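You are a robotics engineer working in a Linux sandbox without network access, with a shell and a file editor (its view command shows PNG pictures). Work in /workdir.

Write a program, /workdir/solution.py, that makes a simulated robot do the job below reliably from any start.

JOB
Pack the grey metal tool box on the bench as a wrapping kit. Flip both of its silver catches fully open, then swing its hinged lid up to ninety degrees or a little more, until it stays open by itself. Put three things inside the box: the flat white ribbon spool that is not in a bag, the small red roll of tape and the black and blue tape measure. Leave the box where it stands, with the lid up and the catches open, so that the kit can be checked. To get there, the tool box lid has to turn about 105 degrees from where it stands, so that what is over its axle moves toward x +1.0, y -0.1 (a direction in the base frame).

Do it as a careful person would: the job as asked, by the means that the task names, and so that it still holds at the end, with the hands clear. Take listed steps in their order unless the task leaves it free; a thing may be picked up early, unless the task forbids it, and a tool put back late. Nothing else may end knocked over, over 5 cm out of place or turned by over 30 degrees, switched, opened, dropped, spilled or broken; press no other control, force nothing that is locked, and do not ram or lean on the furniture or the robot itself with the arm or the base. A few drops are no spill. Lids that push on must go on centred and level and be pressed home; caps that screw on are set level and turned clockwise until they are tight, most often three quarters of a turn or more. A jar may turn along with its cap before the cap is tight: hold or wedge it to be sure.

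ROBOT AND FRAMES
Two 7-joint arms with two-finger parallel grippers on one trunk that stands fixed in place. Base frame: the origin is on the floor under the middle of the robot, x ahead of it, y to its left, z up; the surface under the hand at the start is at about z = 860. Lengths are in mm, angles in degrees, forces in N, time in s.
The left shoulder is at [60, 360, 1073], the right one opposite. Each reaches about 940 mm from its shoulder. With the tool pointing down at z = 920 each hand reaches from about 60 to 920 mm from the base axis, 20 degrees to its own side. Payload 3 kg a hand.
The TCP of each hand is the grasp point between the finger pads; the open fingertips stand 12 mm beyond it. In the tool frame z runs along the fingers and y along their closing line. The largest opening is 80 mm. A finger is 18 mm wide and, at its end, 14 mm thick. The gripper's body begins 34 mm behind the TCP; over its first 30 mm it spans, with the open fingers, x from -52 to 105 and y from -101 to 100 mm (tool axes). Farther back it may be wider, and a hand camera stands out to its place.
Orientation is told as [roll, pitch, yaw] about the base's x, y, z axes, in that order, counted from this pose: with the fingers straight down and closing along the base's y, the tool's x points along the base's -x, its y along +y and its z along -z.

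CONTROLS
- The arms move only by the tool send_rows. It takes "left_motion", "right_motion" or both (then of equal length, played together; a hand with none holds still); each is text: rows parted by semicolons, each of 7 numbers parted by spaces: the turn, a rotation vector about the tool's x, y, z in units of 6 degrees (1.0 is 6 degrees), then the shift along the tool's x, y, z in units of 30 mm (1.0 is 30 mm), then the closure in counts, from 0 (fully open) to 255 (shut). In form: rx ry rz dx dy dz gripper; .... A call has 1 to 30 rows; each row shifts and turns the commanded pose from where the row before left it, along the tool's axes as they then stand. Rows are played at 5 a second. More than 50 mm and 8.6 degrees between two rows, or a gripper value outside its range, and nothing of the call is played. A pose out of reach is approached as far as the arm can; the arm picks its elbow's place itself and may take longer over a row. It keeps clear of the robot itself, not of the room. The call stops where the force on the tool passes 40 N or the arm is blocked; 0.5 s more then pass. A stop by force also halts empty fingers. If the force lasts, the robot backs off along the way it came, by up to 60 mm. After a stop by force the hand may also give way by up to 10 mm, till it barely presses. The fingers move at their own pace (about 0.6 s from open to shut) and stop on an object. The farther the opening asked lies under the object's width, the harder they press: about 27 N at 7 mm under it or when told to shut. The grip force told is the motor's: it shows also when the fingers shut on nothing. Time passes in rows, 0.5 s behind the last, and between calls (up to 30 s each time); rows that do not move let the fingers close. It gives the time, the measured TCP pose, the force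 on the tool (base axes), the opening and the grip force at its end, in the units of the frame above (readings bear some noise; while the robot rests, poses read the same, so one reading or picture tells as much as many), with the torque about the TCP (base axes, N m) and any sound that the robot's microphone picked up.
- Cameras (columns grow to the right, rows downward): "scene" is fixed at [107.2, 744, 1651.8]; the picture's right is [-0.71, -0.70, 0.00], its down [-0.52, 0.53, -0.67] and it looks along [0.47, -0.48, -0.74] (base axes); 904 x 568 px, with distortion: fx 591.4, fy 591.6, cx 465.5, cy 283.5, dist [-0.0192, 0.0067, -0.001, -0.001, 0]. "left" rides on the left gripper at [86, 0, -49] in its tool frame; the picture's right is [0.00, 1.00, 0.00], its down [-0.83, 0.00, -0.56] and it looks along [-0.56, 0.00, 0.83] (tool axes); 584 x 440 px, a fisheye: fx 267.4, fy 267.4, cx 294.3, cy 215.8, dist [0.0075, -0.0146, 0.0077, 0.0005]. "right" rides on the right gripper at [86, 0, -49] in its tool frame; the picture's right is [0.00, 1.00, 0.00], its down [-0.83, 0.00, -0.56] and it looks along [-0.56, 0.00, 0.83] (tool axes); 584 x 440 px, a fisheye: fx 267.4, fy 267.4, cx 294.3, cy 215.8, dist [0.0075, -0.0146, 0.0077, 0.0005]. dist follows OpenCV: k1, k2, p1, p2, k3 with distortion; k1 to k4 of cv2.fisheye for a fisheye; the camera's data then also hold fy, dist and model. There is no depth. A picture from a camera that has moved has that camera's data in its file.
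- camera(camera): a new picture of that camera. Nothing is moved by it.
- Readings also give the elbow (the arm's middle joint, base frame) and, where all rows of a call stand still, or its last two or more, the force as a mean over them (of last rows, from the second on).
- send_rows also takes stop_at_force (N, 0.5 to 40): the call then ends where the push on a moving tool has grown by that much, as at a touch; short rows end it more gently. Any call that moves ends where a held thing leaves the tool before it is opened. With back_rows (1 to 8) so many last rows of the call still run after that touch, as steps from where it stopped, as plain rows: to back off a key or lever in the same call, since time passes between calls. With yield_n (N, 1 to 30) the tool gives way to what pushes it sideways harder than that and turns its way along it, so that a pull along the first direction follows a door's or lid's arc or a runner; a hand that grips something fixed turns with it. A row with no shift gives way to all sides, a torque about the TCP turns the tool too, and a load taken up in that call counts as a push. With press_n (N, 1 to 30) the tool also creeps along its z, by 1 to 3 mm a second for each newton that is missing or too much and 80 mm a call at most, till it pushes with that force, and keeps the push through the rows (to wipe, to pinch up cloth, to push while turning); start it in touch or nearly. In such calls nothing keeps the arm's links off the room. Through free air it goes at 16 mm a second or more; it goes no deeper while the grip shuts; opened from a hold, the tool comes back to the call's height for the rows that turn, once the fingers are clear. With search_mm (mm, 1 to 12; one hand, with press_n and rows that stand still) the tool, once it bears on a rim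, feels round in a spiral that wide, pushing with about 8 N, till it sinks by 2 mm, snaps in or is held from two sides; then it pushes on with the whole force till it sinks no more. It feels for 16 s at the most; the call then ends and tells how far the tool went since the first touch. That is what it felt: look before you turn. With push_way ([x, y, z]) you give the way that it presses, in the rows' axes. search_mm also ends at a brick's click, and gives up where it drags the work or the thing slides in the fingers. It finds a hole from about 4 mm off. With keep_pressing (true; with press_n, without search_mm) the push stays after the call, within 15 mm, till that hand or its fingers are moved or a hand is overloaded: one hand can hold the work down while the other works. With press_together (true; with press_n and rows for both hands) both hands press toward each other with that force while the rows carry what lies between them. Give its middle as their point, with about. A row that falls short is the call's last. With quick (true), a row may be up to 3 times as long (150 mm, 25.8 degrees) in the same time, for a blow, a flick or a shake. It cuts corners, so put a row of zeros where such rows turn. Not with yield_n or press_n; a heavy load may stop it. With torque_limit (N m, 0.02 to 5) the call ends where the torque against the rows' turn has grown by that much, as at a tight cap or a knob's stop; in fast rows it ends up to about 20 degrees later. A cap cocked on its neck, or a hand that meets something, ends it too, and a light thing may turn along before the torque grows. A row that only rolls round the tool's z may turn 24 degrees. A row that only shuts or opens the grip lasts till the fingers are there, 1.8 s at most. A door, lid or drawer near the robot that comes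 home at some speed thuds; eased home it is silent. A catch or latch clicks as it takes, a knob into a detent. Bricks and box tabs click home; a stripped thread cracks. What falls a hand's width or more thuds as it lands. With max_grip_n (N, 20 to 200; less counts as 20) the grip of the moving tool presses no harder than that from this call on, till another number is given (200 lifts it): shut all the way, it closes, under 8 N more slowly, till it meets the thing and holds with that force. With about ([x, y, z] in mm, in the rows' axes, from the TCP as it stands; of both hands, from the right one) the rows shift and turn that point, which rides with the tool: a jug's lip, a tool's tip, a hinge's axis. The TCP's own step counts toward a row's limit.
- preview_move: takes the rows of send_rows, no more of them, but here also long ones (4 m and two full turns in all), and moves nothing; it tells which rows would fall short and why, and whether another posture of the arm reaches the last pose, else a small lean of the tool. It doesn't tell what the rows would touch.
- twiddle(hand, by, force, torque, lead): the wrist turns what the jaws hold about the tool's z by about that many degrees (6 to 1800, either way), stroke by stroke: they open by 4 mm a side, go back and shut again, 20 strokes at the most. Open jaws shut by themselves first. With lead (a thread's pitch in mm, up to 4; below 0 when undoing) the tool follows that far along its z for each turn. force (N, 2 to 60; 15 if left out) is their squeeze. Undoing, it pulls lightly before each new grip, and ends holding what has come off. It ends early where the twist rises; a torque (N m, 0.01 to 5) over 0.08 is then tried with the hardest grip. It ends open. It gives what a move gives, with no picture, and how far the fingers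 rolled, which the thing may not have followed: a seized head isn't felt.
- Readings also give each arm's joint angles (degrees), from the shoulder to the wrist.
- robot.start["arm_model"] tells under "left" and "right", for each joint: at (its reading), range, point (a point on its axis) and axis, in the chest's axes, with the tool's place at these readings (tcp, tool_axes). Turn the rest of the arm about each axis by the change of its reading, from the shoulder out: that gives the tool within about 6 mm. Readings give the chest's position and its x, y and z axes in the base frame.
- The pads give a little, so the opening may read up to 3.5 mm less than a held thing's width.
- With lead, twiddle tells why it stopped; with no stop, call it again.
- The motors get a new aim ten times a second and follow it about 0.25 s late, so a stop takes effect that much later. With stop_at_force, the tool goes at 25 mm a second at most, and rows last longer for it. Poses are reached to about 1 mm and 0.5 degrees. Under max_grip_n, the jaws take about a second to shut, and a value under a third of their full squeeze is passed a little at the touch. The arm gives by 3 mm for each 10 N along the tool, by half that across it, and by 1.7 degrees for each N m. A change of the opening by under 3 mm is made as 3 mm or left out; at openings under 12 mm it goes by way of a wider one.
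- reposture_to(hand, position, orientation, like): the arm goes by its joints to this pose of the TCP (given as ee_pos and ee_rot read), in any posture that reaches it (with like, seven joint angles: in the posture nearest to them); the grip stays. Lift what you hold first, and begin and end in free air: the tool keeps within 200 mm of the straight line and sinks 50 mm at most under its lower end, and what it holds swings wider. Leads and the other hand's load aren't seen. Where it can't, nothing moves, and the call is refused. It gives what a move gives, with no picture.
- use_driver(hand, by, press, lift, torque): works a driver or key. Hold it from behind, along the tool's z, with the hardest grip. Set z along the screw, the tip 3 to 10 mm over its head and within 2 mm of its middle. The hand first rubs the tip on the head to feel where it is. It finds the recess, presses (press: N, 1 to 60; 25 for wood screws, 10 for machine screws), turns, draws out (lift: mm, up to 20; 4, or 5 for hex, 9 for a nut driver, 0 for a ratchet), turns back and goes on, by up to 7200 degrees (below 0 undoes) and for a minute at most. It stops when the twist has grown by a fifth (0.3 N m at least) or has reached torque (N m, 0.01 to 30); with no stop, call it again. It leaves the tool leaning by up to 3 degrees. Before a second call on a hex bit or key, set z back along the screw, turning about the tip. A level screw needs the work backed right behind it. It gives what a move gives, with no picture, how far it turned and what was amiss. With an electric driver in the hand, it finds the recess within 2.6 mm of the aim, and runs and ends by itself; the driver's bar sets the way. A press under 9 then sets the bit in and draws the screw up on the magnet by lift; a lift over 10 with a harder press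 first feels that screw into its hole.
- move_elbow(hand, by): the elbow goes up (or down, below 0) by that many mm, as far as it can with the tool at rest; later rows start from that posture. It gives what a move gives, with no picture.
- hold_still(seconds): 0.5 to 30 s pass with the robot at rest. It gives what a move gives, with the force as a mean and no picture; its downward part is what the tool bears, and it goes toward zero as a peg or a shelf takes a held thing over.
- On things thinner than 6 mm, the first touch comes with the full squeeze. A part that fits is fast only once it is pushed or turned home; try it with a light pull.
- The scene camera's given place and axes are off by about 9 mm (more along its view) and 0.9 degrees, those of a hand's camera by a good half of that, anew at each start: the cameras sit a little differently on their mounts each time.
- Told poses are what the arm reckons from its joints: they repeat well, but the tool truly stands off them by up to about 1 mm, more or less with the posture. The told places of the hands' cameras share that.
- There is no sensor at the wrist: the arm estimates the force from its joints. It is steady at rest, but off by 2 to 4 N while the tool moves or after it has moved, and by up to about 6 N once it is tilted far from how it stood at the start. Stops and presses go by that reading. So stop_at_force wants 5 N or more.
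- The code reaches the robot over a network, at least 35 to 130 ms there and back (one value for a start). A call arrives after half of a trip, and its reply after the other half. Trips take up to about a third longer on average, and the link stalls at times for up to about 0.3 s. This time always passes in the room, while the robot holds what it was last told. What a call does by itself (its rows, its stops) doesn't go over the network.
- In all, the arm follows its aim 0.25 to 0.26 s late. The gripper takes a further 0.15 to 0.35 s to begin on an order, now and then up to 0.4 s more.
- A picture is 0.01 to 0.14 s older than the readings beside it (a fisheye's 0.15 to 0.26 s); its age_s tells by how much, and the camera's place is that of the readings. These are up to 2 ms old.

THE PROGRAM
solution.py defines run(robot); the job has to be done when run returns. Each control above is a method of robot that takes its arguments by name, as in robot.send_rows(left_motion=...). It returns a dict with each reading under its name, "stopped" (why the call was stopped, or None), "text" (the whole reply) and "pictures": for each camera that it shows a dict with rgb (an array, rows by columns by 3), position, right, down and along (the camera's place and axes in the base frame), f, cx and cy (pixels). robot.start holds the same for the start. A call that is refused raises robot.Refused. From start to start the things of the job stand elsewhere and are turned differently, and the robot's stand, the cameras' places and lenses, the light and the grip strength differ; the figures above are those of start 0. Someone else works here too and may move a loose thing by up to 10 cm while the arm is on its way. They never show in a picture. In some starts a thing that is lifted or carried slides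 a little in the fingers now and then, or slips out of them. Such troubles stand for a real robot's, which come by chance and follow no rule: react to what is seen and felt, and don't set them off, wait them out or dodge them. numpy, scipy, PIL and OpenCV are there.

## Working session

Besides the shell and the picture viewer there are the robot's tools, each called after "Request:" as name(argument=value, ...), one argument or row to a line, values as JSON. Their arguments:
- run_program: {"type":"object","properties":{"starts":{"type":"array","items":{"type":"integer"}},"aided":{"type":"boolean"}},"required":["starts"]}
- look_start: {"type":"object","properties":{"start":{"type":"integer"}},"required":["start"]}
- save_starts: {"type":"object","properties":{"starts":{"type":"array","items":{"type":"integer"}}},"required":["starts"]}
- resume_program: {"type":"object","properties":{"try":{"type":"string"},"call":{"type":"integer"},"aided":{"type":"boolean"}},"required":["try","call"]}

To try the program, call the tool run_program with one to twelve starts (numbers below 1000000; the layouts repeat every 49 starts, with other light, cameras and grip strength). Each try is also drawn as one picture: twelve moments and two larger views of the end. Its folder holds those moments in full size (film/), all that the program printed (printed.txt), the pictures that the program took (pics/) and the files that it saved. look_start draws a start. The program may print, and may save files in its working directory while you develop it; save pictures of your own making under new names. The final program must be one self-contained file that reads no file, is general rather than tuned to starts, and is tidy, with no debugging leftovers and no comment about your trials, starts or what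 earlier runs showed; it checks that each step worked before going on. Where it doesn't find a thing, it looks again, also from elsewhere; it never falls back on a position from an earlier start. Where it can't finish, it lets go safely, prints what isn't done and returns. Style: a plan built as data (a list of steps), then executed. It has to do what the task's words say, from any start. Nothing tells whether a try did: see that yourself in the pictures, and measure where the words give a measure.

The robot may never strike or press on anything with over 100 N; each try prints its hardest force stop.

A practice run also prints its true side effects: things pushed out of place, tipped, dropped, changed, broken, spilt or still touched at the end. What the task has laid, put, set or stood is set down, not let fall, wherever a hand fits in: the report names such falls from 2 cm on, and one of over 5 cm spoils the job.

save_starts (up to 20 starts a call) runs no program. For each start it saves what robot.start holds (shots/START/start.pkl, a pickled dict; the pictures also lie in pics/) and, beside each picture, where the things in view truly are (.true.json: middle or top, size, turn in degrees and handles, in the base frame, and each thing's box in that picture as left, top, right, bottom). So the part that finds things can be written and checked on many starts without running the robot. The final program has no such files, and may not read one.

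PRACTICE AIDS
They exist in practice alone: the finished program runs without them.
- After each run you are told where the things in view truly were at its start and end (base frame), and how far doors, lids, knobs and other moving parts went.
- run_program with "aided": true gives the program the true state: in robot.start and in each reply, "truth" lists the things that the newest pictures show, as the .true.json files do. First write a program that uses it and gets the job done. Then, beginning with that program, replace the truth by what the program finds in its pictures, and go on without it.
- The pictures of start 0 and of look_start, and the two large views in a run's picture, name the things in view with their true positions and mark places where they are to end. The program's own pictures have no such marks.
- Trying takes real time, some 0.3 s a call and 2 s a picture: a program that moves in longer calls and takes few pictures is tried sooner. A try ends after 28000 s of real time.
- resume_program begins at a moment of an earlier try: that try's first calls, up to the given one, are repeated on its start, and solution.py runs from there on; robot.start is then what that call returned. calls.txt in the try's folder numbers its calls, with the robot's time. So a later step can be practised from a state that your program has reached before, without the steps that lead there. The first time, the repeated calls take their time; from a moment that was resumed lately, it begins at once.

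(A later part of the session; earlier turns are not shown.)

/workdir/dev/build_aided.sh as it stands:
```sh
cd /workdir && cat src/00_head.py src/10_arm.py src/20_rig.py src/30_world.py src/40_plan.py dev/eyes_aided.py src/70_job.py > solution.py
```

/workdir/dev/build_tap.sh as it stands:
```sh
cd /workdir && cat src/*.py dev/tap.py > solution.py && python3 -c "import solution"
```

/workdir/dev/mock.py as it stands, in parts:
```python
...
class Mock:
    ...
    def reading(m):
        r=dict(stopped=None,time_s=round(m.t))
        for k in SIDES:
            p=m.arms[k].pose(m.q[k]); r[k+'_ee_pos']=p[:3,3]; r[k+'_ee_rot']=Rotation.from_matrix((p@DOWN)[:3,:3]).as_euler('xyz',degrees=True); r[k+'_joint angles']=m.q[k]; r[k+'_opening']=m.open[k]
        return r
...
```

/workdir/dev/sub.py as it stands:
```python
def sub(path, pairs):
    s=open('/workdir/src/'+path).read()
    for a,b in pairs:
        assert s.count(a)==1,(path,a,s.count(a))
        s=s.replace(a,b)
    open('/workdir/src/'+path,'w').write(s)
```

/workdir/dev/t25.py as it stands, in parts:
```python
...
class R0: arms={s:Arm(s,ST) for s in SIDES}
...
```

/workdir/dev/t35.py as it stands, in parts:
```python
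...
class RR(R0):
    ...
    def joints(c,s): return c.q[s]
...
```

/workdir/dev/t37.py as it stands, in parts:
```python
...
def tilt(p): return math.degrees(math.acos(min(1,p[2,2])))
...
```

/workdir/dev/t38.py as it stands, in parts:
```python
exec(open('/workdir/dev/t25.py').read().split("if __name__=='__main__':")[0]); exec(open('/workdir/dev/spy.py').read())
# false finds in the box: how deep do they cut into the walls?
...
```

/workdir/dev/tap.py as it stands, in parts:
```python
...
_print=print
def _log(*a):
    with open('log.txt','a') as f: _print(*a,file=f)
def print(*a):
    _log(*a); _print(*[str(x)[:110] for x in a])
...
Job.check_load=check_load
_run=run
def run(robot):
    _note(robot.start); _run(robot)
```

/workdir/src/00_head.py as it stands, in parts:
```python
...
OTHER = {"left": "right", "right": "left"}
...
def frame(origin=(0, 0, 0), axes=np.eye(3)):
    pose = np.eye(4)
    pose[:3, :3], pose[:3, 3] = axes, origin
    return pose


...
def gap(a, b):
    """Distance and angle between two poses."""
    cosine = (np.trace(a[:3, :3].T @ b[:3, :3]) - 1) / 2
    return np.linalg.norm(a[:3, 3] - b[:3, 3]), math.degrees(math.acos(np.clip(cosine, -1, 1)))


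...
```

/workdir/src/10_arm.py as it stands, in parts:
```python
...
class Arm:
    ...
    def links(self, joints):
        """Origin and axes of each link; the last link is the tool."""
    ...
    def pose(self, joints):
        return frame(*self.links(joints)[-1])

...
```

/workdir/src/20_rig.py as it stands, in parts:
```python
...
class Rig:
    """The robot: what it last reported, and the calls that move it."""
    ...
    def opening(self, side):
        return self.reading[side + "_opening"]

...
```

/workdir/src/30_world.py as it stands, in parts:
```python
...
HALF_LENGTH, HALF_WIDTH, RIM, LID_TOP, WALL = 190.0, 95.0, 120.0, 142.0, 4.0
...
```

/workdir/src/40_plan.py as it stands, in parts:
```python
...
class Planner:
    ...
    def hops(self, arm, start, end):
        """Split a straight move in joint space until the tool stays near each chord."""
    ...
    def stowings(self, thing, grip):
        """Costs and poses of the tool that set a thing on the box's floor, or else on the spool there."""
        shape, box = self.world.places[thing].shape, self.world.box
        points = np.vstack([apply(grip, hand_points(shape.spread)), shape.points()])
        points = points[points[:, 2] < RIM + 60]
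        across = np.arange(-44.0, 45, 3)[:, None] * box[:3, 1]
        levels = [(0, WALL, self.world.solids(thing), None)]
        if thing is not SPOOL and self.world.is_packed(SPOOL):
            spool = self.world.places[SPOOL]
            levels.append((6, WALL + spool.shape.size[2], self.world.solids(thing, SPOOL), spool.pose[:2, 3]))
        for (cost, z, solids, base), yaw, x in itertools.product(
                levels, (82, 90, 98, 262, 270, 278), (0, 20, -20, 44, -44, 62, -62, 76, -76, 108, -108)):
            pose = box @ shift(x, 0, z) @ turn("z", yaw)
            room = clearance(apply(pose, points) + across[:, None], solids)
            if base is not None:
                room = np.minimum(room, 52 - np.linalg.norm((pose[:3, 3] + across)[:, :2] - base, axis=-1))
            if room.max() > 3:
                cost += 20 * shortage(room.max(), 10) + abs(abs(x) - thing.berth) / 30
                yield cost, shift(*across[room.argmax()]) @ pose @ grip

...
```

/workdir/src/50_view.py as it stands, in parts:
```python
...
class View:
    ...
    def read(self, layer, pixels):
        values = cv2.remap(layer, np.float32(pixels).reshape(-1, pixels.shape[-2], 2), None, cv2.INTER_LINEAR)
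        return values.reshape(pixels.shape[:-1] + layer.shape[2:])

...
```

```bash
cd /workdir; sed -n '/raise the lid/,$p' runs/013_start208/log.txt | cut -c1-150; for s in 201 209 211; do echo $s; grep -E "read_catch|carry|slip|setback|False" runs/013_start$s/log.txt | cut -c1-120; done; grep -n -B3 -A3 -i "refus\|no way" runs/013_start208/calls.txt | cut -c1-260
```

```text
  v15 attempt == raise the lid True t=141
  carry ribbon spool left cost 0.2+2.9 to [ 590.9 -247.7  880.9] lean 15
  v16 follow_thing ribbon spool True [0.5 0.  0. ] sh0 s0.97
  v17 follow_thing ribbon spool True [ 1.1 -0.7  0. ] sh0 s0.95
setback (pack the ribbon spool): it found no way there; nothing moved
  v17 attempt == pack the ribbon spool False t=175
  v17 play left stopped in row 8 (left hand): the force on the tool changed  dz 10.0
  v18 follow_thing ribbon spool True [0.4 0.6 0. ] sh0 s0.96
  v20 find_box [-0.8 -2.8 -0.4] s0.84
  v20 read_lid 106 true 105.0
  v20 find_box [-0.8 -2.8 -0.4] s0.84
  v20 read_lid 106 true 105.0
  carry ribbon spool left cost 0.2+5.9 to [ 590.7 -247.7  880.9] lean 15
  v21 follow_thing ribbon spool True [0.5 0.6 0. ] sh0 s0.96
  v22 follow_thing ribbon spool True [ 1.7 -0.4  0. ] sh0 s0.98
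  v22 play left stopped in row 8 (left hand): the force on the tool changed  dz 10.1
  v23 follow_thing ribbon spool True [-0.1  1.6  0. ] sh0 s1.00
  v23 attempt == pack the ribbon spool True t=268
  carry roll of tape left cost 0.0+8.0 to [ 582.1 -247.1  903.9] lean 15
  v24 follow_thing roll of tape True [0.8 1.4 0. ] sh0 s1.00
  v25 follow_thing roll of tape True [1.2 2.  0. ] sh0 s0.96
  v25 play left stopped in row 7 (left hand): the force on the tool changed  dz 13.0
  v26 follow_thing roll of tape True [-0.4  2.   0. ] sh0 s1.00
  v26 attempt == pack the roll of tape True t=316
  carry tape measure right cost 0.0+0.2 to [ 661.2 -218.5  911. ] lean 0
  v27 follow_thing tape measure True [-0.7  3.7  0. ] sh0 s0.86
  v28 follow_thing tape measure True [-1.3  1.7  0. ] sh0 s0.95
  v28 play right stopped in row 7 (right hand): the force on the tool changed dz 11.4
  v29 follow_thing tape measure True [ 0.7 -1.3  0. ] sh0 s0.70
  v29 attempt == pack the tape measure True t=372
  v32 find_box [-0.7 -2.7 -0.3] s0.83
  v32 read_lid 106 true 105.0
  v32 find_box [-0.7 -2.7 -0.3] s0.83
  v32 read_lid 106 true 105.0
  v32 read_catch 80.0 true [80.0, 80.0]
  v32 read_catch 75.0 true [80.0, 80.0]
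  v32 follow_thing ribbon spool True [1.  1.3 0. ] sh0 s0.91
  v32 follow_thing roll of tape True [0.6 2.1 0. ] sh0 s0.97
  v32 follow_thing tape measure True [3.1 2.9 0. ] sh0 s0.66
  v32 attempt == check the kit True t=389
  v32 attempt == take the hands away True t=394
the kit is packed
201
  v10 read_catch 85.0 true [80.0, 0.0]
  v12 read_catch 75.0 true [80.0, 80.0]
  carry ribbon spool left cost 0.3+0.2 to [428.  89. 875.] lean 0
  carry ribbon spool right cost 0.0+0.9 to [ 496.4 -303.3  880.9] lean 15
  carry roll of tape right cost 0.0+0.9 to [ 639.4 -282.4  879. ] lean 0
  carry tape measure right cost 0.2+0.0 to [ 570.9 -318.6  911. ] lean 0
  v30 read_catch 80.0 true [80.0, 80.0]
  v30 read_catch 75.0 true [80.0, 80.0]
209
  v10 read_catch 85.0 true [80.0, 0.0]
  v12 read_catch 75.0 true [80.0, 80.0]
  carry ribbon spool left cost 0.5+0.7 to [ 578.8 -152.   881.8] lean 22
  carry roll of tape right cost 2.5+1.2 to [ 630.4 -286.4  880.9] lean 15
  carry tape measure right cost 0.3+0.0 to [ 564.8 -233.7  911. ] lean 0
  v27 read_catch 80.0 true [80.0, 80.0]
  v27 read_catch 80.0 true [80.0, 80.0]
211
  v10 read_catch 85.0 true [80.0, 0.0]
  v12 read_catch 80.0 true [80.0, 80.0]
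  carry ribbon spool left cost 0.3+7.6 to [ 512.8 -260.1  879. ] lean 0
  carry roll of tape right cost 0.1+1.6 to [ 656.3 -215.7  880.1] lean 8
  carry tape measure right cost 0.0+0.0 to [ 580.3 -239.5  911. ] lean 15
  v27 read_catch 80.0 true [80.0, 80.0]
  v27 read_catch 80.0 true [80.0, 80.0]
```

View /workdir/runs/013_start208/film.png

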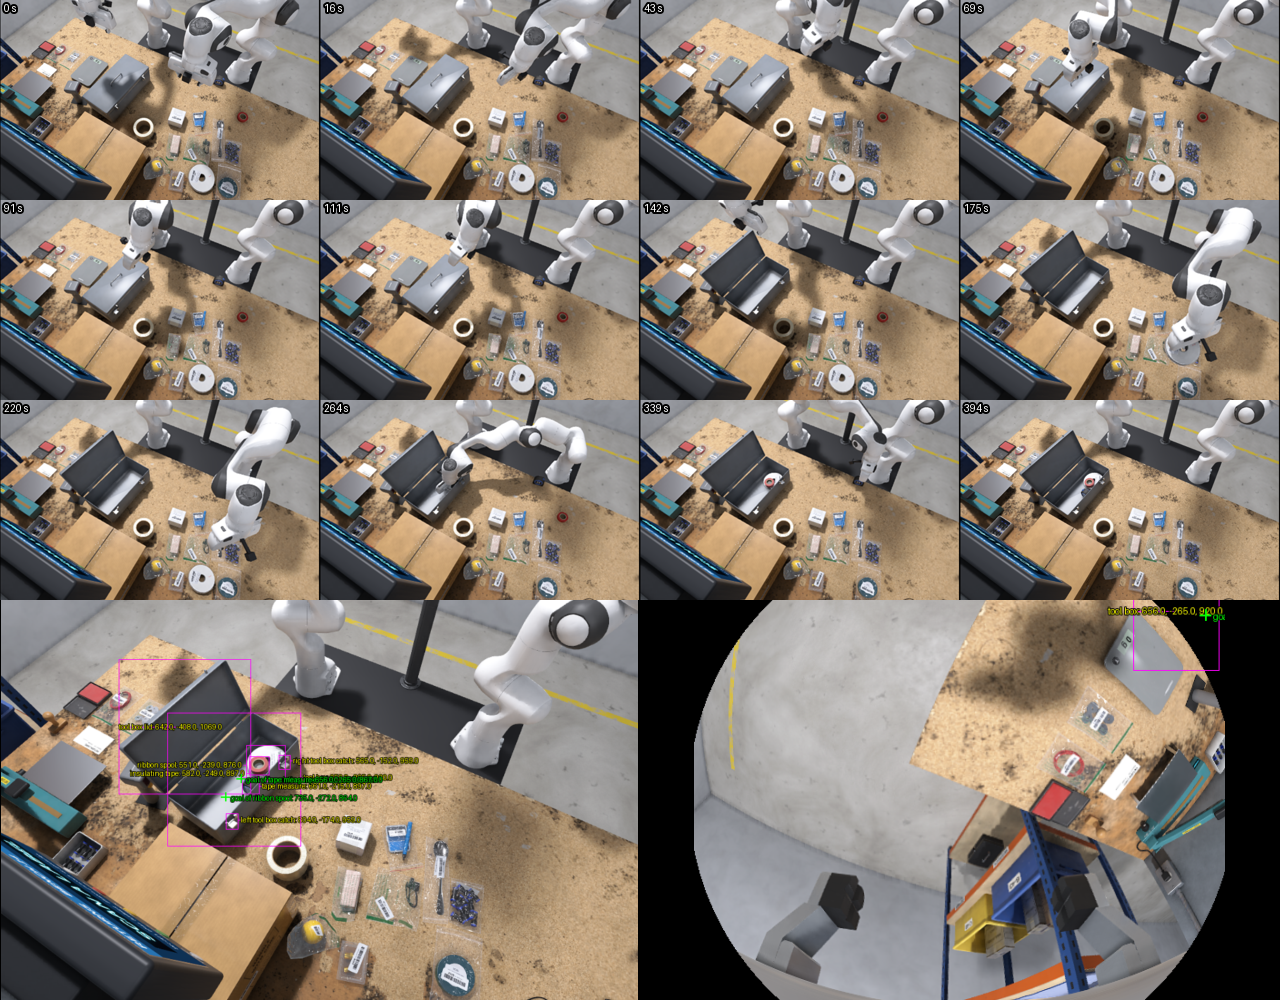

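```bash
cd /workdir; grep -n "" runs/013_start208/calls.txt | sed -n 78,100p | cut -c1-330
```

```text
78:78 172.2 s send_rows
79:79 175.2 s send_rows
80:80 178.4 s reposture_to
81:81 180.8 s send_rows
82:82 183.9 s send_rows
83:83 186.1 s send_rows
84:84 187.8 s send_rows
85:85 190.8 s send_rows
86:86 192.6 s send_rows
87:87 193.7 s hold_still
88:88 193.8 s camera
89:89 197.6 s reposture_to
90:90 202.2 s reposture_to
91:91 203.3 s hold_still
92:92 203.4 s camera
93:93 208.5 s reposture_to
94:94 209.6 s hold_still
95:95 209.7 s camera
96:96 216.3 s reposture_to
97:97 220.0 s reposture_to
98:98 221.1 s hold_still
99:99 221.2 s camera
100:100 231.8 s send_rows
```

```bash
cd /workdir; cat > /tmp/e.py <<'EOF'
import sys; sys.path.insert(0,'/workdir/dev')
from sub import sub
sub('40_plan.py',[("levels.append((6, WALL","levels.append((9, WALL")])
s=open('/workdir/dev/tap.py').read()
s=s.replace("_run=run\n","""_hop=Rig.hop
def hop(self,side,joints):
    a=self.joints(side)
    try: _hop(self,side,joints)
    except self.robot.Refused as e:
        _log('  REFUSED',side,a.tolist(),joints.round(1).tolist(),self.joints(OTHER[side]).tolist()); raise
    with open('hops.txt','a') as f: _print(side,a.tolist(),joints.round(1).tolist(),self.joints(side).tolist(),file=f)
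Rig.hop=hop
_run=run
""")
open('/workdir/dev/tap.py','w').write(s)
EOF
python3 /tmp/e.py; sh dev/build_tap.sh
cat > dev/lg.sh <<'EOF'
# short digest of the logs of a run
for d in /workdir/runs/$1_*; do echo "== $(basename $d) catches $(grep read_catch $d/log.txt | awk '{printf "%d ",$3}') lid $(grep read_lid $d/log.txt | awk '{printf "%d ",$3}')"; grep -E "carry|slip|setback|False|REFUSED|way_clear|left out" $d/log.txt | grep -v attempt | cut -c1-${2:-110}; done
EOF
```

```text
(no output)
```

Request:
run_program(
  starts=[208,197,198,199,200,202],
  aided=true,
)

```text
start 208: the program ran to its end; ended at 979 s after 507 calls; force stops 0; side effects: none; picture: runs/014_start208/film.png
truly, at the start (base frame, mm): left tool box catch middle [791.0, -173.0, 980.0], turned to 0.0 degrees (shut 0.0, open 80.0); right tool box catch middle [552.0, -151.0, 980.0], turned to 0.0 degrees (shut 0.0, open 80.0); tool box lid middle [656.0, -265.0, 1000.0], turned to -0.0 degrees (shut 0.0, open 105.0); ribbon spool middle [877.0, 397.0, 872.0], turned -90.0 degrees; insulating tape middle [442.0, 478.0, 869.0], turned -103.0 degrees; tool box middle [656.0, -265.0, 920.0], turned 175.0 degrees; tape measure middle [278.0, 257.0, 893.0], turned 99.0 degrees; small white box middle [648.0, 134.0, 890.0], turned -81.0 degrees; bagged tool handle middle [598.0, 272.0, 871.0], turned -54.0 degrees; barcode scanner trigger middle [819.0, -428.0, 985.0], turned to -0.0 degrees (shut 0.0, open 12.0); barcode scanner middle [830.0, -460.0, 956.0], turned -160.0 degrees; bagged pink case middle [804.0, 195.0, 876.0], turned -70.0 degrees; packing tape roll middle [804.0, 2.0, 896.0], turned -90.0 degrees; bagged strap middle [749.0, 322.0, 869.0], turned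 -78.0 degrees
truly, at the end (base frame, mm): left tool box catch middle [803.0, -174.0, 959.0], turned to 80.0 degrees (shut 0.0, open 80.0); right tool box catch middle [564.0, -152.0, 959.0], turned to 80.0 degrees (shut 0.0, open 80.0); tool box lid middle [642.0, -407.0, 1069.0], turned to 105.0 degrees (shut 0.0, open 105.0); ribbon spool middle [551.0, -238.0, 876.0], turned 120.0 degrees; tool box top [655.0, -265.0, 864.0], turned 175.0 degrees; tool box middle [655.0, -265.0, 920.0], turned 175.0 degrees; tape measure middle [734.0, -241.0, 899.0], turned 85.0 degrees
truly, parts that move: left tool box catch turns from 0 (shut) to 80 (open) degrees: 0 at the start, 0 to 80 on the way, 80 at the end; right tool box catch turns from 0 (shut) to 80 (open) degrees: 0 at the start, 0 to 80 on the way, 80 at the end; tool box lid turns from 0 (shut) to 105 (open) degrees: -0 at the start, -0 to 105 on the way, 105 at the end; barcode scanner trigger turns from 0 (shut) to 12 (open) degrees: -0 at the start, -0 to -0 on the way, -0 at the end; parcel scale tare button slides from 0 (shut) to 2 (open) mm: -0 at the start, -0 to -0 on the way, -0 at the end; right carton flap turns from 0 (shut) to 190 (open) degrees: -0 at the start, -0 to -0 on the way, -0 at the end; left carton flap turns from 0 (shut) to 190 (open) degrees: -0 at the start, -0 to -0 on the way, -0 at the end; terminal scrap key slides from 0 (shut) to 2 (open) mm: -0 at the start, -0 to -0 on the way, -0 at the end
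setback (pack the ribbon spool): it found no way there; nothing moved
setback (pack the tape measure): the right arm was stopped on its way (stopped (right hand): the held thing le
setback (make room for the lid): the roll of tape is nowhere to be seen
setback (make room for the lid): the roll of tape is nowhere to be seen
setback (make room for the lid): the roll of tape is nowhere to be seen
setback (make room for the lid): the roll of tape is nowhere to be seen
setback (pack the roll of tape): the roll of tape is nowhere to be seen
setback (pack the roll of tape): the roll of tape is nowhere to be seen
setback (pack the roll of tape): the roll of tape is nowhere to be seen
setback (pack the roll of tape): the roll of tape is nowhere to be seen
not done: pack the roll of tape

start 197: the program ran to its end; ended at 376 s after 165 calls; force stops 0; side effects: none; picture: runs/014_start197/film.png
truly, at the start (base frame, mm): left tool box catch middle [508.0, -406.0, 980.0], turned to 0.0 degrees (shut 0.0, open 80.0); right tool box catch middle [624.0, -196.0, 980.0], turned to 0.0 degrees (shut 0.0, open 80.0); tool box lid middle [478.0, -245.0, 1000.0], turned to -0.0 degrees (shut 0.0, open 105.0); ribbon spool middle [827.0, 397.0, 872.0], turned -90.0 degrees; insulating tape middle [423.0, 122.0, 869.0], turned -88.0 degrees; tool box middle [478.0, -245.0, 920.0], turned 61.0 degrees; tape measure middle [316.0, 82.0, 893.0], turned -51.0 degrees; small white box middle [598.0, 133.0, 890.0], turned -81.0 degrees; packing tape roll middle [754.0, 2.0, 896.0], turned -90.0 degrees; barcode scanner trigger middle [768.0, -429.0, 985.0], turned to -0.0 degrees (shut 0.0, open 12.0); barcode scanner middle [780.0, -460.0, 956.0], turned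 -160.0 degrees; parcel scale middle [570.0, -560.0, 869.0], turned -90.0 degrees
truly, at the end (base frame, mm): left tool box catch middle [500.0, -418.0, 959.0], turned to 80.0 degrees (shut 0.0, open 80.0); right tool box catch middle [617.0, -209.0, 959.0], turned to 80.0 degrees (shut 0.0, open 80.0); tool box lid middle [352.0, -177.0, 1069.0], turned to 105.0 degrees (shut 0.0, open 105.0); ribbon spool middle [430.0, -345.0, 876.0], turned 81.0 degrees; insulating tape middle [518.0, -183.0, 873.0], turned 166.0 degrees; tool box middle [477.0, -246.0, 920.0], turned 61.0 degrees; tape measure middle [480.0, -248.0, 897.0], turned 143.0 degrees
truly, parts that move: left tool box catch turns from 0 (shut) to 80 (open) degrees: 0 at the start, 0 to 80 on the way, 80 at the end; right tool box catch turns from 0 (shut) to 80 (open) degrees: 0 at the start, 0 to 80 on the way, 80 at the end; tool box lid turns from 0 (shut) to 105 (open) degrees: -0 at the start, -0 to 105 on the way, 105 at the end; barcode scanner trigger turns from 0 (shut) to 12 (open) degrees: -0 at the start, -0 to -0 on the way, -0 at the end; parcel scale tare button slides from 0 (shut) to 2 (open) mm: -0 at the start, -0 to -0 on the way, -0 at the end; right carton flap turns from 0 (shut) to 190 (open) degrees: -0 at the start, -0 to -0 on the way, -0 at the end; terminal void key slides from 0 (shut) to 2 (open) mm: -0 at the start, -0 to -0 on the way, -0 at the end; terminal scrap key slides from 0 (shut) to 2 (open) mm: -0 at the start, -0 to -0 on the way, -0 at the end
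the kit is packed

start 198: the program ran to its end; ended at 370 s after 163 calls; force stops 0; side effects: none; picture: runs/014_start198/film.png
truly, at the start (base frame, mm): left tool box catch middle [452.0, -184.0, 980.0], turned to 0.0 degrees (shut 0.0, open 80.0); right tool box catch middle [425.0, -423.0, 980.0], turned to 0.0 degrees (shut 0.0, open 80.0); tool box lid middle [541.0, -321.0, 1000.0], turned to -0.0 degrees (shut 0.0, open 105.0); ribbon spool middle [827.0, 297.0, 872.0], turned -90.0 degrees; insulating tape middle [366.0, 429.0, 869.0], turned -167.0 degrees; tool box middle [541.0, -321.0, 920.0], turned -97.0 degrees; tape measure middle [251.0, 132.0, 893.0], turned 126.0 degrees; barcode scanner trigger middle [768.0, -529.0, 985.0], turned to -0.0 degrees (shut 0.0, open 12.0); small white box middle [598.0, 33.0, 890.0], turned -81.0 degrees
truly, at the end (base frame, mm): left tool box catch middle [453.0, -172.0, 959.0], turned to 80.0 degrees (shut 0.0, open 80.0); right tool box catch middle [426.0, -410.0, 959.0], turned to 80.0 degrees (shut 0.0, open 80.0); tool box lid middle [683.0, -337.0, 1069.0], turned to 105.0 degrees (shut 0.0, open 105.0); ribbon spool middle [548.0, -214.0, 876.0], turned 13.0 degrees; tool box top [541.0, -321.0, 864.0], turned -96.0 degrees; insulating tape middle [527.0, -396.0, 873.0], turned 117.0 degrees; tool box middle [541.0, -321.0, 920.0], turned -96.0 degrees; tape measure middle [494.0, -315.0, 897.0], turned 174.0 degrees
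truly, parts that move: left tool box catch turns from 0 (shut) to 80 (open) degrees: 0 at the start, 0 to 80 on the way, 80 at the end; right tool box catch turns from 0 (shut) to 80 (open) degrees: 0 at the start, 0 to 80 on the way, 80 at the end; tool box lid turns from 0 (shut) to 105 (open) degrees: -0 at the start, -0 to 105 on the way, 105 at the end; barcode scanner trigger turns from 0 (shut) to 12 (open) degrees: -0 at the start, -0 to -0 on the way, -0 at the end; right carton flap turns from 0 (shut) to 190 (open) degrees: -0 at the start, -0 to -0 on the way, -0 at the end; terminal void key slides from 0 (shut) to 2 (open) mm: -0 at the start, -0 to -0 on the way, -0 at the end; terminal scrap key slides from 0 (shut) to 2 (open) mm: -0 at the start, -0 to -0 on the way, -0 at the end; terminal repair key slides from 0 (shut) to 2 (open) mm: -0 at the start, -0 to -0 on the way, -0 at the end
setback (pack the tape measure): the right hand fell short of its aim (stopped in row 10 (right hand): the hel
the kit is packed

start 199: the program ran to its end; ended at 491 s after 221 calls; force stops 0; side effects: none; picture: runs/014_start199/film.png
truly, at the start (base frame, mm): left tool box catch middle [541.0, -322.0, 980.0], turned to 0.0 degrees (shut 0.0, open 80.0); right tool box catch middle [777.0, -368.0, 980.0], turned to 0.0 degrees (shut 0.0, open 80.0); tool box lid middle [685.0, -244.0, 1000.0], turned to -0.0 degrees (shut 0.0, open 105.0); ribbon spool middle [977.0, 397.0, 872.0], turned -90.0 degrees; insulating tape middle [509.0, 153.0, 869.0], turned 153.0 degrees; tool box middle [685.0, -244.0, 920.0], turned -11.0 degrees; tape measure middle [460.0, -20.0, 893.0], turned -114.0 degrees
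truly, at the end (base frame, mm): left tool box catch middle [526.0, -319.0, 959.0], turned to 80.0 degrees (shut 0.0, open 80.0); right tool box catch middle [762.0, -366.0, 959.0], turned to 80.0 degrees (shut 0.0, open 80.0); tool box lid middle [712.0, -104.0, 1069.0], turned to 105.0 degrees (shut 0.0, open 105.0); ribbon spool middle [575.0, -227.0, 876.0], turned -75.0 degrees; tool box top [683.0, -244.0, 864.0], turned -11.0 degrees; insulating tape middle [750.0, -286.0, 873.0], turned 51.0 degrees; tool box middle [683.0, -244.0, 920.0], turned -11.0 degrees; tape measure middle [675.0, -286.0, 897.0], turned -110.0 degrees
truly, parts that move: left tool box catch turns from 0 (shut) to 80 (open) degrees: 0 at the start, 0 to 80 on the way, 80 at the end; right tool box catch turns from 0 (shut) to 80 (open) degrees: 0 at the start, 0 to 80 on the way, 80 at the end; tool box lid turns from 0 (shut) to 105 (open) degrees: -0 at the start, -0 to 105 on the way, 105 at the end; parcel scale tare button slides from 0 (shut) to 2 (open) mm: -0 at the start, -0 to -0 on the way, -0 at the end; barcode scanner trigger turns from 0 (shut) to 12 (open) degrees: -0 at the start, -0 to -0 on the way, -0 at the end; clamshell lid turns from 0 (shut) to 170 (open) degrees: -0 at the start, -0 to -0 on the way, -0 at the end; right carton flap turns from 0 (shut) to 190 (open) degrees: -0 at the start, -0 to -0 on the way, -0 at the end
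setback (pack the ribbon spool): it found no way there; nothing moved
setback (pack the ribbon spool): it found no way there; nothing moved
the kit is packed

start 200: the program ran to its end; ended at 358 s after 154 calls; force stops 0; side effects: none; picture: runs/014_start200/film.png
truly, at the start (base frame, mm): left tool box catch middle [557.0, -80.0, 980.0], turned to 0.0 degrees (shut 0.0, open 80.0); right tool box catch middle [461.0, -300.0, 980.0], turned to 0.0 degrees (shut 0.0, open 80.0); tool box lid middle [602.0, -237.0, 1000.0], turned to -0.0 degrees (shut 0.0, open 105.0); ribbon spool middle [927.0, 347.0, 872.0], turned -90.0 degrees; insulating tape middle [355.0, 423.0, 869.0], turned -148.0 degrees; tool box middle [602.0, -237.0, 920.0], turned -114.0 degrees; tape measure middle [374.0, 335.0, 893.0], turned -177.0 degrees; small white box middle [698.0, 83.0, 890.0], turned -81.0 degrees; bagged tool handle middle [648.0, 222.0, 871.0], turned -54.0 degrees
truly, at the end (base frame, mm): left tool box catch middle [561.0, -69.0, 959.0], turned to 80.0 degrees (shut 0.0, open 80.0); right tool box catch middle [466.0, -290.0, 959.0], turned to 80.0 degrees (shut 0.0, open 80.0); tool box lid middle [733.0, -295.0, 1069.0], turned to 105.0 degrees (shut 0.0, open 105.0); ribbon spool middle [565.0, -341.0, 876.0], turned -154.0 degrees; tool box top [601.0, -238.0, 864.0], turned -113.0 degrees; insulating tape middle [625.0, -164.0, 873.0], turned -37.0 degrees; tool box middle [601.0, -238.0, 920.0], turned -113.0 degrees; tape measure middle [560.0, -220.0, 897.0], turned 156.0 degrees
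truly, parts that move: left tool box catch turns from 0 (shut) to 80 (open) degrees: 0 at the start, 0 to 80 on the way, 80 at the end; right tool box catch turns from 0 (shut) to 80 (open) degrees: 0 at the start, 0 to 80 on the way, 80 at the end; tool box lid turns from 0 (shut) to 105 (open) degrees: -0 at the start, -0 to 105 on the way, 105 at the end; parcel scale tare button slides from 0 (shut) to 2 (open) mm: -0 at the start, -0 to -0 on the way, -0 at the end; barcode scanner trigger turns from 0 (shut) to 12 (open) degrees: -0 at the start, -0 to -0 on the way, -0 at the end; right carton flap turns from 0 (shut) to 190 (open) degrees: -0 at the start, -0 to -0 on the way, -0 at the end; terminal void key slides from 0 (shut) to 2 (open) mm: -0 at the start, -0 to -0 on the way, -0 at the end; terminal scrap key slides from 0 (shut) to 2 (open) mm: -0 at the start, -0 to -0 on the way, -0 at the end
setback (pack the roll of tape): the roll of tape is not where it was
the kit is packed

start 202: the program ran to its end; ended at 393 s after 169 calls; force stops 0; side effects: none; picture: runs/014_start202/film.png
truly, at the start (base frame, mm): left tool box catch middle [422.0, -116.0, 980.0], turned to 0.0 degrees (shut 0.0, open 80.0); right tool box catch middle [445.0, -354.0, 980.0], turned to 0.0 degrees (shut 0.0, open 80.0); tool box lid middle [538.0, -231.0, 1000.0], turned to -0.0 degrees (shut 0.0, open 105.0); ribbon spool middle [827.0, 297.0, 872.0], turned -90.0 degrees; insulating tape middle [359.0, 411.0, 869.0], turned -89.0 degrees; tool box middle [538.0, -231.0, 920.0], turned -85.0 degrees; tape measure middle [383.0, -15.0, 893.0], turned -105.0 degrees; barcode scanner trigger middle [769.0, -528.0, 985.0], turned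 to -0.0 degrees (shut 0.0, open 12.0); barcode scanner middle [780.0, -560.0, 956.0], turned -160.0 degrees; small white box middle [598.0, 34.0, 890.0], turned -81.0 degrees; bagged tool handle middle [548.0, 172.0, 871.0], turned -54.0 degrees
truly, at the end (base frame, mm): left tool box catch middle [421.0, -103.0, 959.0], turned to 80.0 degrees (shut 0.0, open 80.0); right tool box catch middle [444.0, -342.0, 959.0], turned to 80.0 degrees (shut 0.0, open 80.0); tool box lid middle [680.0, -218.0, 1069.0], turned to 105.0 degrees (shut 0.0, open 105.0); ribbon spool middle [534.0, -341.0, 876.0], turned -141.0 degrees; tool box top [538.0, -231.0, 864.0], turned -85.0 degrees; insulating tape middle [552.0, -156.0, 873.0], turned 26.0 degrees; tool box middle [538.0, -231.0, 920.0], turned -85.0 degrees; tape measure middle [497.0, -236.0, 897.0], turned 176.0 degrees
truly, parts that move: left tool box catch turns from 0 (shut) to 80 (open) degrees: 0 at the start, 0 to 80 on the way, 80 at the end; right tool box catch turns from 0 (shut) to 80 (open) degrees: 0 at the start, 0 to 80 on the way, 80 at the end; tool box lid turns from 0 (shut) to 105 (open) degrees: -0 at the start, -0 to 105 on the way, 105 at the end; barcode scanner trigger turns from 0 (shut) to 12 (open) degrees: -0 at the start, -0 to -0 on the way, -0 at the end; right carton flap turns from 0 (shut) to 190 (open) degrees: -0 at the start, -0 to -0 on the way, -0 at the end; left carton flap turns from 0 (shut) to 190 (open) degrees: -0 at the start, -0 to -0 on the way, -0 at the end; terminal scrap key slides from 0 (shut) to 2 (open) mm: -0 at the start, -0 to -0 on the way, -0 at the end; terminal repair key slides from 0 (shut) to 2 (open) mm: -0 at the start, -0 to -0 on the way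, -0 at the end
setback (pack the ribbon spool): it found no way there; nothing moved
the kit is packed
```

```bash
cd /workdir; sh dev/lg.sh 014 230 | grep -v "roll of tape False\|nowhere"; sed -n '/pack the roll of tape True/,$p' runs/014_start208/log.txt | head -24 | cut -c1-130
```

```text
== 014_start197 catches 80 70 80 90  lid 106 106 106 106 
  carry ribbon spool left cost 0.2+3.6 to [256.5 -68.5 875. ] lean 0
  carry ribbon spool right cost 0.0+1.0 to [ 450.9 -309.4  880.9] lean 15
  carry roll of tape right cost 0.0+0.9 to [ 520.4 -184.5  880.9] lean 15
  carry tape measure right cost 0.0+0.0 to [ 480.9 -249.4  911. ] lean 15
== 014_start198 catches 80 80 80 80  lid 105 105 106 106 
  carry ribbon spool left cost 0.2+0.9 to [ 540.5 -252.5  880.9] lean 15
  carry roll of tape right cost 0.3+0.9 to [ 524.6 -394.6  880.9] lean 15
  carry tape measure right cost 0.6+0.0 to [ 497.3 -315.1  911. ] lean 0
setback (pack the tape measure): the right hand fell short of its aim (stopped in row 10 (right hand): the held thing left the tool; the commanded pose is now the measured one)
  slip at [ 250.9  132.8 1186.1]
  carry tape measure right cost 1.2+0.0 to [ 497.3 -315.1  911. ] lean 0
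== 014_start199 catches 80 70 80 75  lid 105 105 105 105 105 105 105 105 
  carry ribbon spool left cost 5.7+2.6 to [604.   89.  885.2] lean 43
  carry ribbon spool right cost 0.0+0.9 to [ 746.7 -265.1  880.9] lean 15
  REFUSED right [40.0, 1.0, 5.5, 77.7, -19.2, 86.6, -91.4] [5.2, 19.0, -1.6, 78.0, 15.2, 79.3, 103.0] [28.2, 3.1, -96.7, 81.9, 3.1, 98.4, -3.1]
setback (pack the ribbon spool): it found no way there; nothing moved
  carry ribbon spool right cost 0.0+2.0 to [ 715.2 -258.8  880.9] lean 15
  REFUSED right [40.0, -0.6, 3.7, 85.3, -31.4, 81.5, -65.5] [8.5, 16.1, -4.5, 82.3, 16.0, 77.9, 103.0] [27.9, 3.2, -96.4, 81.9, 3.1, 98.3, -3.1]
setback (pack the ribbon spool): it found no way there; nothing moved
  carry ribbon spool right cost 1.3+1.1 to [ 615.5 -238.1  880.9] lean 15
  carry roll of tape right cost 0.0+0.9 to [ 751.4 -287.3  879. ] lean 0
  carry tape measure right cost 1.6+0.0 to [ 674.5 -283.8  911. ] lean 15
== 014_start200 catches 70 80 80 75  lid 105 105 105 105 
  carry ribbon spool left cost 0.2+0.7 to [ 577.2 -300.8  881.8] lean 22
  carry roll of tape left cost 0.9+0.7 to [ 634.2 -169.2  881.8] lean 22
setback (pack the roll of tape): the roll of tape is not where it was
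  carry roll of tape left cost 0.9+0.9 to [ 623.2 -164.4  880.9] lean 15
  carry tape measure right cost 0.0+0.0 to [ 559.9 -219.7  911. ] lean 0
== 014_start202 catches 80 80 80 80  lid 106 106 106 106 106 106 
  carry ribbon spool left cost 0.2+0.9 to [ 524.1 -166.8  880.9] lean 15
  REFUSED left [29.8, 24.4, 11.3, 59.3, 19.6, 95.4, -13.3] [55.4, 19.1, -4.5, 78.9, -11.5, 74.0, -121.0] [31.0, 3.0, -99.3, 82.1, 2.8, 98.2, -2.9]
setback (pack the ribbon spool): it found no way there; nothing moved
  carry ribbon spool left cost 0.4+1.8 to [ 536.3 -300.6  880.9] lean 15
  carry roll of tape right cost 0.5+1.2 to [ 550.4 -155.3  880.1] lean 8
  carry tape measure right cost 4.3+0.0 to [ 497.5 -236.5  911. ] lean 15
== 014_start208 catches 80 80 80 75 75 75  lid 107 107 107 107 106 106 107 107 
  carry ribbon spool left cost 0.2+2.9 to [ 590.1 -247.7  880.9] lean 15
  REFUSED left [-1.5, 19.0, 0.2, 79.4, -11.7, 72.0, -128.8] [64.2, 19.9, -36.5, 77.4, 29.6, 76.5, 32.5] [27.8, 1.7, -95.1, 81.7, 1.7, 98.6, -2.0]
setback (pack the ribbon spool): it found no way there; nothing moved
  carry ribbon spool left cost 0.2+5.9 to [ 590.1 -247.6  880.9] lean 15
  carry roll of tape left cost 0.0+0.0 to [440.  48. 875.] lean 0
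  carry roll of tape right cost 0.0+0.8 to [ 734.8 -240.   879. ] lean 0
  carry tape measure right cost 0.0+0.1 to [ 660.4 -218.2  911. ] lean 0
setback (pack the tape measure): the right arm was stopped on its way (stopped (right hand): the held thing left the tool; the commanded pose is now the measured one)
  slip at [ 472.9   58.1 1228.7]
  carry tape measure right cost 0.0+3.3 to [ 734.8 -240.   879. ] lean 0
  v29 attempt == pack the roll of tape True t=368
  carry tape measure right cost 0.0+0.1 to [ 660.4 -218.2  911. ] lean 0
  v30 follow_thing tape measure True [-0.6  3.9  0. ] sh0 s0.84
  v31 follow_thing tape measure True [-1.2  2.   0. ] sh0 s0.94
setback (pack the tape measure): the right arm was stopped on its way (stopped (right hand): the held thing left the tool; the com
  slip at [ 472.9   58.1 1228.7]
  v31 attempt == pack the tape measure False t=396
  v33 find_thing tape measure True [-0.5  2.   0. ] sh1 s0.96
  carry tape measure right cost 0.0+3.3 to [ 734.8 -240.   879. ] lean 0
  v34 follow_thing tape measure True [-0.1  1.9  0. ] sh1 s0.90
  v35 follow_thing tape measure True [1.  1.6 0. ] sh1 s0.96
  v35 play right stopped in row 5 (right hand): the force on the tool changed dz 7.7
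  v35 play right stopped in row 3 (right hand): the force on the tool changed dz 29.7
  v36 follow_thing tape measure True [  7.9   8.6 -19. ] sh1 s0.76
  v36 attempt == pack the tape measure True t=465
  v39 find_box [-1.  -3.  -0.2] s0.85
  v39 read_lid 106 true 105.0
  v39 find_box [-1.  -3.  -0.2] s0.85
  v39 read_lid 106 true 105.0
  v39 read_catch 80.0 true [80.0, 80.0]
  v39 read_catch 75.0 true [80.0, 80.0]
  v39 follow_thing ribbon spool True [0.5 0.9 0. ] sh0 s1.00
  v39 follow_thing roll of tape False [1.2 2.7 0. ] sh0 s0.31
  v39 find_thing roll of tape False [1.2 2.7 0. ] sh0 s0.57
```

```bash
cd /workdir; cat > dev/t39.py <<'EOF'
exec(open('/workdir/dev/t25.py').read().split("if __name__=='__main__':")[0])
import re,glob
def stats(side,a,b):
    arm=R0.arms[side]; a,b=np.array(a),np.array(b); q=np.linspace(a,b,21); tcp,axes=arm.links(q)[-1]
    d=tcp[-1]-tcp[0]; t=np.clip((tcp-tcp[0])@d/(d@d+1e-9),0,1); stray=np.linalg.norm(tcp-tcp[0]-t[:,None]*d,axis=-1).max()
    sink=tcp[[0,-1],2].min()-tcp[:,2].min(); tilt=np.degrees(np.arccos(-axes[:,2,2]))
    tot=sum(gap(frame(axes=x),frame(axes=y))[1] for x,y in zip(axes,axes[1:]))
    return np.array([np.linalg.norm(d),stray,sink,tilt[0],tilt.max(),tilt[-1],gap(arm.pose(a),arm.pose(b))[1],tot,b[6]-a[6],np.abs(b-a)[:6].max()])
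np.set_printoptions(precision=0,suppress=True,linewidth=200)
print('len stray sink tilt0 max tilt1 ang tot dq7 dq')
A=[]
for d in sorted(glob.glob('/workdir/runs/01[4-9]_*')):
    for l in open(d+'/log.txt'):
        if 'REFUSED' in l:
            side=l.split()[1]; a,b,o=[eval(x) for x in re.findall(r'\[.*?\]',l)]; print('REF',d[-3:],stats(side,a,b),R0.arms[side].pose(np.array(a))[:3,3],R0.arms[side].pose(np.array(b))[:3,3])
    for l in open(d+'/hops.txt'):
        side=l.split()[0]; a,b,o=[eval(x) for x in re.findall(r'\[.*?\]',l)]; A.append([*stats(side,a,b),np.abs(np.array(b)-o).max()])
A=np.array(A); print(len(A)); print(A.max(0)); print(A[np.argsort(-A[:,7])[:14]]); print(A[np.argsort(-A[:,10])[:5]])
EOF
python3 dev/t39.py; grep -n "" runs/014_start202/hops.txt | sed -n 24,34p
```

```text
len stray sink tilt0 max tilt1 ang tot dq7 dq
REF 199 [398.  32.   0.  24.  24.  15. 121. 240. 194.  35.] [ 517.   10. 1377.] [ 729. -267. 1185.]
REF 199 [331.  22.   0.  34.  34.  15. 146. 217. 168.  47.] [ 553.  -27. 1356.] [ 715. -259. 1185.]
REF 202 [  95.    6.    0.   24.   24.   15.  125.  126. -108.   31.] [ 534. -113. 1268.] [ 517. -157. 1185.]
REF 208 [518.  49.   2.  15.  20.  20. 140. 143. 161.  66.] [ 754.  410. 1185.] [ 592.  -80. 1225.]
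416
[724. 118.  25.  43.  43.  43. 180. 271. 286. 190.  50.]
[[ 179.   32.    5.    0.   10.   10.   90.  271. -272.   59.    1.]
 [ 181.   32.    5.    0.   10.   10.   90.  270. -272.   58.    4.]
 [ 261.   19.    0.   10.   10.   10.   91.  270.  286.   32.    1.]
 [ 181.   37.    0.   10.   13.   10.   92.  269.  266.   41.    3.]
 [ 553.   60.    7.   15.   15.   15.  104.  258. -196.   50.    2.]
 [ 203.   66.    0.    0.   10.   10.  115.  246. -240.   84.    0.]
 [ 498.   64.    0.    8.    8.    8.  115.  246.  196.  115.   10.]
 [ 674.   98.    0.    0.    6.    0.  115.  245. -178.   86.    2.]
 [ 720.  118.    0.    0.   10.   10.  120.  240. -163.  104.    5.]
 [ 724.  118.    0.   10.   10.    0.  126.  234.  158.   88.    4.]
 [ 134.   17.    0.   10.   10.   10.  155.  207.  200.   51.   27.]
 [ 152.    6.    0.   10.   10.   10.  155.  206.  204.   29.    7.]
 [ 151.    2.    0.   10.   10.   10.  155.  206.  200.   25.    6.]
 [ 664.   92.    0.   15.   17.    0.  165.  195.  126.   98.    2.]]
[[362.  33.   0.   6.   6.   0.  30.  30.  -9.  80.  50.]
 [537.  69.   0.   1.   1.   0.  33.  33.  25.  71.  36.]
 [360.  32.   0.  10.  10.   5.  30.  30.  -9.  49.  31.]
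 [134.  17.   0.  10.  10.  10. 155. 207. 200.  51.  27.]
 [604.  94.   0.   0.   3.   3.  96.  96.  28.  47.  19.]]
24:left [29.8, 24.4, 11.3, 59.3, 19.6, 95.4, -13.3] [2.3, 19.5, -5.0, 75.3, 15.5, 91.1, 67.0] [3.2, 19.6, -6.0, 75.2, 15.8, 91.2, 66.6]
25:left [2.9, 19.5, -5.8, 75.3, 15.7, 91.1, 67.0] [31.8, 1.6, -99.0, 81.8, 1.6, 98.4, -2.0] [29.2, 3.4, -98.0, 82.0, 3.6, 98.4, -3.3]
26:right [30.9, 3.0, -99.3, 82.1, 2.9, 98.2, -2.9] [14.1, -2.1, -39.8, 85.5, 7.6, 97.0, 50.0] [28.4, -2.4, -53.5, 85.2, 6.8, 97.0, 50.7]
27:right [28.4, -2.4, -53.5, 85.2, 6.8, 97.0, 50.7] [-2.7, -7.1, 19.6, 88.8, 12.2, 95.7, 103.0] [-0.7, -7.1, 17.7, 89.0, 12.1, 95.5, 103.0]
28:right [-0.7, -7.1, 17.7, 89.0, 12.1, 95.5, 103.0] [20.1, -8.8, -8.2, 90.3, -11.3, 99.4, -85.0] [18.2, -8.6, -6.4, 90.1, -11.1, 99.6, -85.3]
29:right [18.2, -8.6, -6.4, 90.1, -11.1, 99.6, -85.3] [31.8, 1.6, -99.0, 81.8, 1.6, 98.4, -2.0] [28.0, 4.0, -97.3, 82.1, 4.0, 98.3, -3.9]
30:left [29.3, 4.1, -98.5, 82.2, 4.1, 98.2, -3.6] [10.3, 19.1, -4.1, 78.9, -11.6, 74.0, -121.0] [10.4, 18.9, -4.3, 79.4, -11.5, 73.5, -121.0]
31:left [7.5, 19.2, -0.6, 78.5, -12.8, 74.6, -120.5] [49.0, 10.5, -2.5, 84.8, 4.1, 59.7, -125.1] [46.1, 10.5, 0.7, 84.8, 3.4, 59.7, -124.6]
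32:left [46.1, 10.5, 0.7, 84.8, 3.4, 59.7, -124.6] [64.3, 19.3, -9.3, 79.1, -9.3, 73.0, -125.0] [63.8, 19.1, -8.8, 79.2, -9.5, 72.9, -124.8]
33:left [63.4, 19.2, -8.1, 79.0, -9.7, 73.1, -124.5] [47.6, 10.4, -53.6, 80.4, -4.0, 85.8, -63.2] [45.2, 9.6, -50.6, 80.6, -4.8, 85.6, -62.3]
34:left [45.2, 9.6, -50.6, 80.6, -4.8, 85.6, -62.3] [31.8, 1.6, -99.0, 81.8, 1.6, 98.4, -2.0] [27.3, 1.1, -94.0, 81.6, 1.1, 98.7, -1.3]
```

```bash
cd /workdir; grep "ribbon spool False" runs/014_start202/log.txt; sed -n 72,82p runs/014_start202/calls.txt; sed -n 20,23p runs/014_start202/hops.txt
cat src/00_head.py src/10_arm.py src/20_rig.py > solution.py; cat >> solution.py <<'EOF'

def run(robot):
    rig=Rig(robot); rig.closure['left']=255
    a=rig.joints('left'); b=np.array([55.4, 19.1, -4.5, 78.9, -11.5, 74.0, -121.0]); print(a, rig.opening('left'))
    for k in range(8):
        a=rig.joints('left')
        for f in (1,0.75,0.5,0.25,0.12):
            try:
                rig.hop('left',a+f*(b-a)); print('ok',f,rig.joints('left'),rig.reading['time_s']); break
            except robot.Refused as e: print('refused',f,e)
        if f==1: break
EOF
```

```text
  v17 attempt == pack the ribbon spool False t=181
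72 155.7 s camera
73 166.5 s send_rows
74 167.5 s hold_still
75 167.6 s camera
76 169.2 s send_rows
77 173.0 s send_rows
78 174.8 s send_rows
79 177.7 s send_rows
80 181.2 s reposture_to
81 185.3 s reposture_to
82 187.9 s send_rows
right [-3.0, -7.1, 19.9, 88.8, 12.1, 95.6, 102.9] [19.1, -8.8, -7.3, 90.4, -11.2, 99.4, -85.0] [14.7, -8.6, -3.4, 90.2, -10.8, 99.5, -85.5]
right [14.7, -8.6, -3.4, 90.2, -10.8, 99.5, -85.5] [31.8, 1.6, -99.0, 81.8, 1.6, 98.4, -2.0] [31.3, 2.4, -99.2, 82.0, 2.4, 98.3, -2.4]
left [26.4, 3.1, -94.9, 81.7, 3.3, 98.7, -3.0] [2.3, 19.5, -5.0, 75.3, 15.5, 91.1, 67.0] [2.7, 19.3, -5.5, 75.6, 15.7, 90.9, 66.7]
left [2.4, 19.7, -5.2, 75.1, 15.7, 91.3, 67.2] [31.5, 24.7, 8.9, 58.7, 20.6, 96.0, -13.6] [29.8, 24.4, 11.3, 59.3, 19.6, 95.4, -13.3]
```

Request:
resume_program(
  try="014_start202",
  call=80,
  aided=true,
)

```text
start 202: the program ran to its end; ended at 186 s after 3 calls; force stops 0; side effects: ribbon spool is still touched; picture: runs/015_start202/film.png
truly, at the start (base frame, mm): left tool box catch middle [422.0, -116.0, 980.0], turned to 0.0 degrees (shut 0.0, open 80.0); right tool box catch middle [445.0, -354.0, 980.0], turned to 0.0 degrees (shut 0.0, open 80.0); tool box lid middle [538.0, -231.0, 1000.0], turned to -0.0 degrees (shut 0.0, open 105.0); ribbon spool middle [827.0, 297.0, 872.0], turned -90.0 degrees; insulating tape middle [359.0, 411.0, 869.0], turned -89.0 degrees; tool box middle [538.0, -231.0, 920.0], turned -85.0 degrees; tape measure middle [383.0, -15.0, 893.0], turned -105.0 degrees; barcode scanner trigger middle [769.0, -528.0, 985.0], turned to -0.0 degrees (shut 0.0, open 12.0); barcode scanner middle [780.0, -560.0, 956.0], turned -160.0 degrees; small white box middle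 [598.0, 34.0, 890.0], turned -81.0 degrees; bagged tool handle middle [548.0, 172.0, 871.0], turned -54.0 degrees
truly, at the end (base frame, mm): left tool box catch middle [421.0, -103.0, 959.0], turned to 80.0 degrees (shut 0.0, open 80.0); right tool box catch middle [444.0, -342.0, 959.0], turned to 80.0 degrees (shut 0.0, open 80.0); tool box lid middle [680.0, -218.0, 1069.0], turned to 105.0 degrees (shut 0.0, open 105.0); ribbon spool middle [515.0, -116.0, 1181.0], turned 26.0 degrees; tool box top [538.0, -231.0, 864.0], turned -85.0 degrees; insulating tape middle [359.0, 411.0, 869.0], turned -89.0 degrees; tool box middle [538.0, -231.0, 920.0], turned -85.0 degrees; tape measure middle [383.0, -15.0, 893.0], turned -105.0 degrees; small white box middle [598.0, 34.0, 890.0], turned -81.0 degrees; packing tape roll middle [754.0, -98.0, 896.0], turned -90.0 degrees
truly, parts that move: left tool box catch turns from 0 (shut) to 80 (open) degrees: 0 at the start, 0 to 80 on the way, 80 at the end; right tool box catch turns from 0 (shut) to 80 (open) degrees: 0 at the start, 0 to 80 on the way, 80 at the end; tool box lid turns from 0 (shut) to 105 (open) degrees: -0 at the start, -0 to 105 on the way, 105 at the end; barcode scanner trigger turns from 0 (shut) to 12 (open) degrees: -0 at the start, -0 to -0 on the way, -0 at the end; right carton flap turns from 0 (shut) to 190 (open) degrees: -0 at the start, -0 to -0 on the way, -0 at the end; left carton flap turns from 0 (shut) to 190 (open) degrees: -0 at the start, -0 to -0 on the way, -0 at the end; terminal scrap key slides from 0 (shut) to 2 (open) mm: -0 at the start, -0 to -0 on the way, -0 at the end; terminal repair key slides from 0 (shut) to 2 (open) mm: -0 at the start, -0 to -0 on the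 way, -0 at the end
[ 29.8  24.4  11.3  59.3  19.6  95.4 -13.3] 50.8
refused 1 it found no way there; nothing moved
ok 0.75 [ 49.5  20.6  -1.2  73.6  -3.7  79.6 -94.2] 184.1
ok 1 [  54.    19.3   -2.8   78.5  -12.3   74.5 -120.3] 185.5
```

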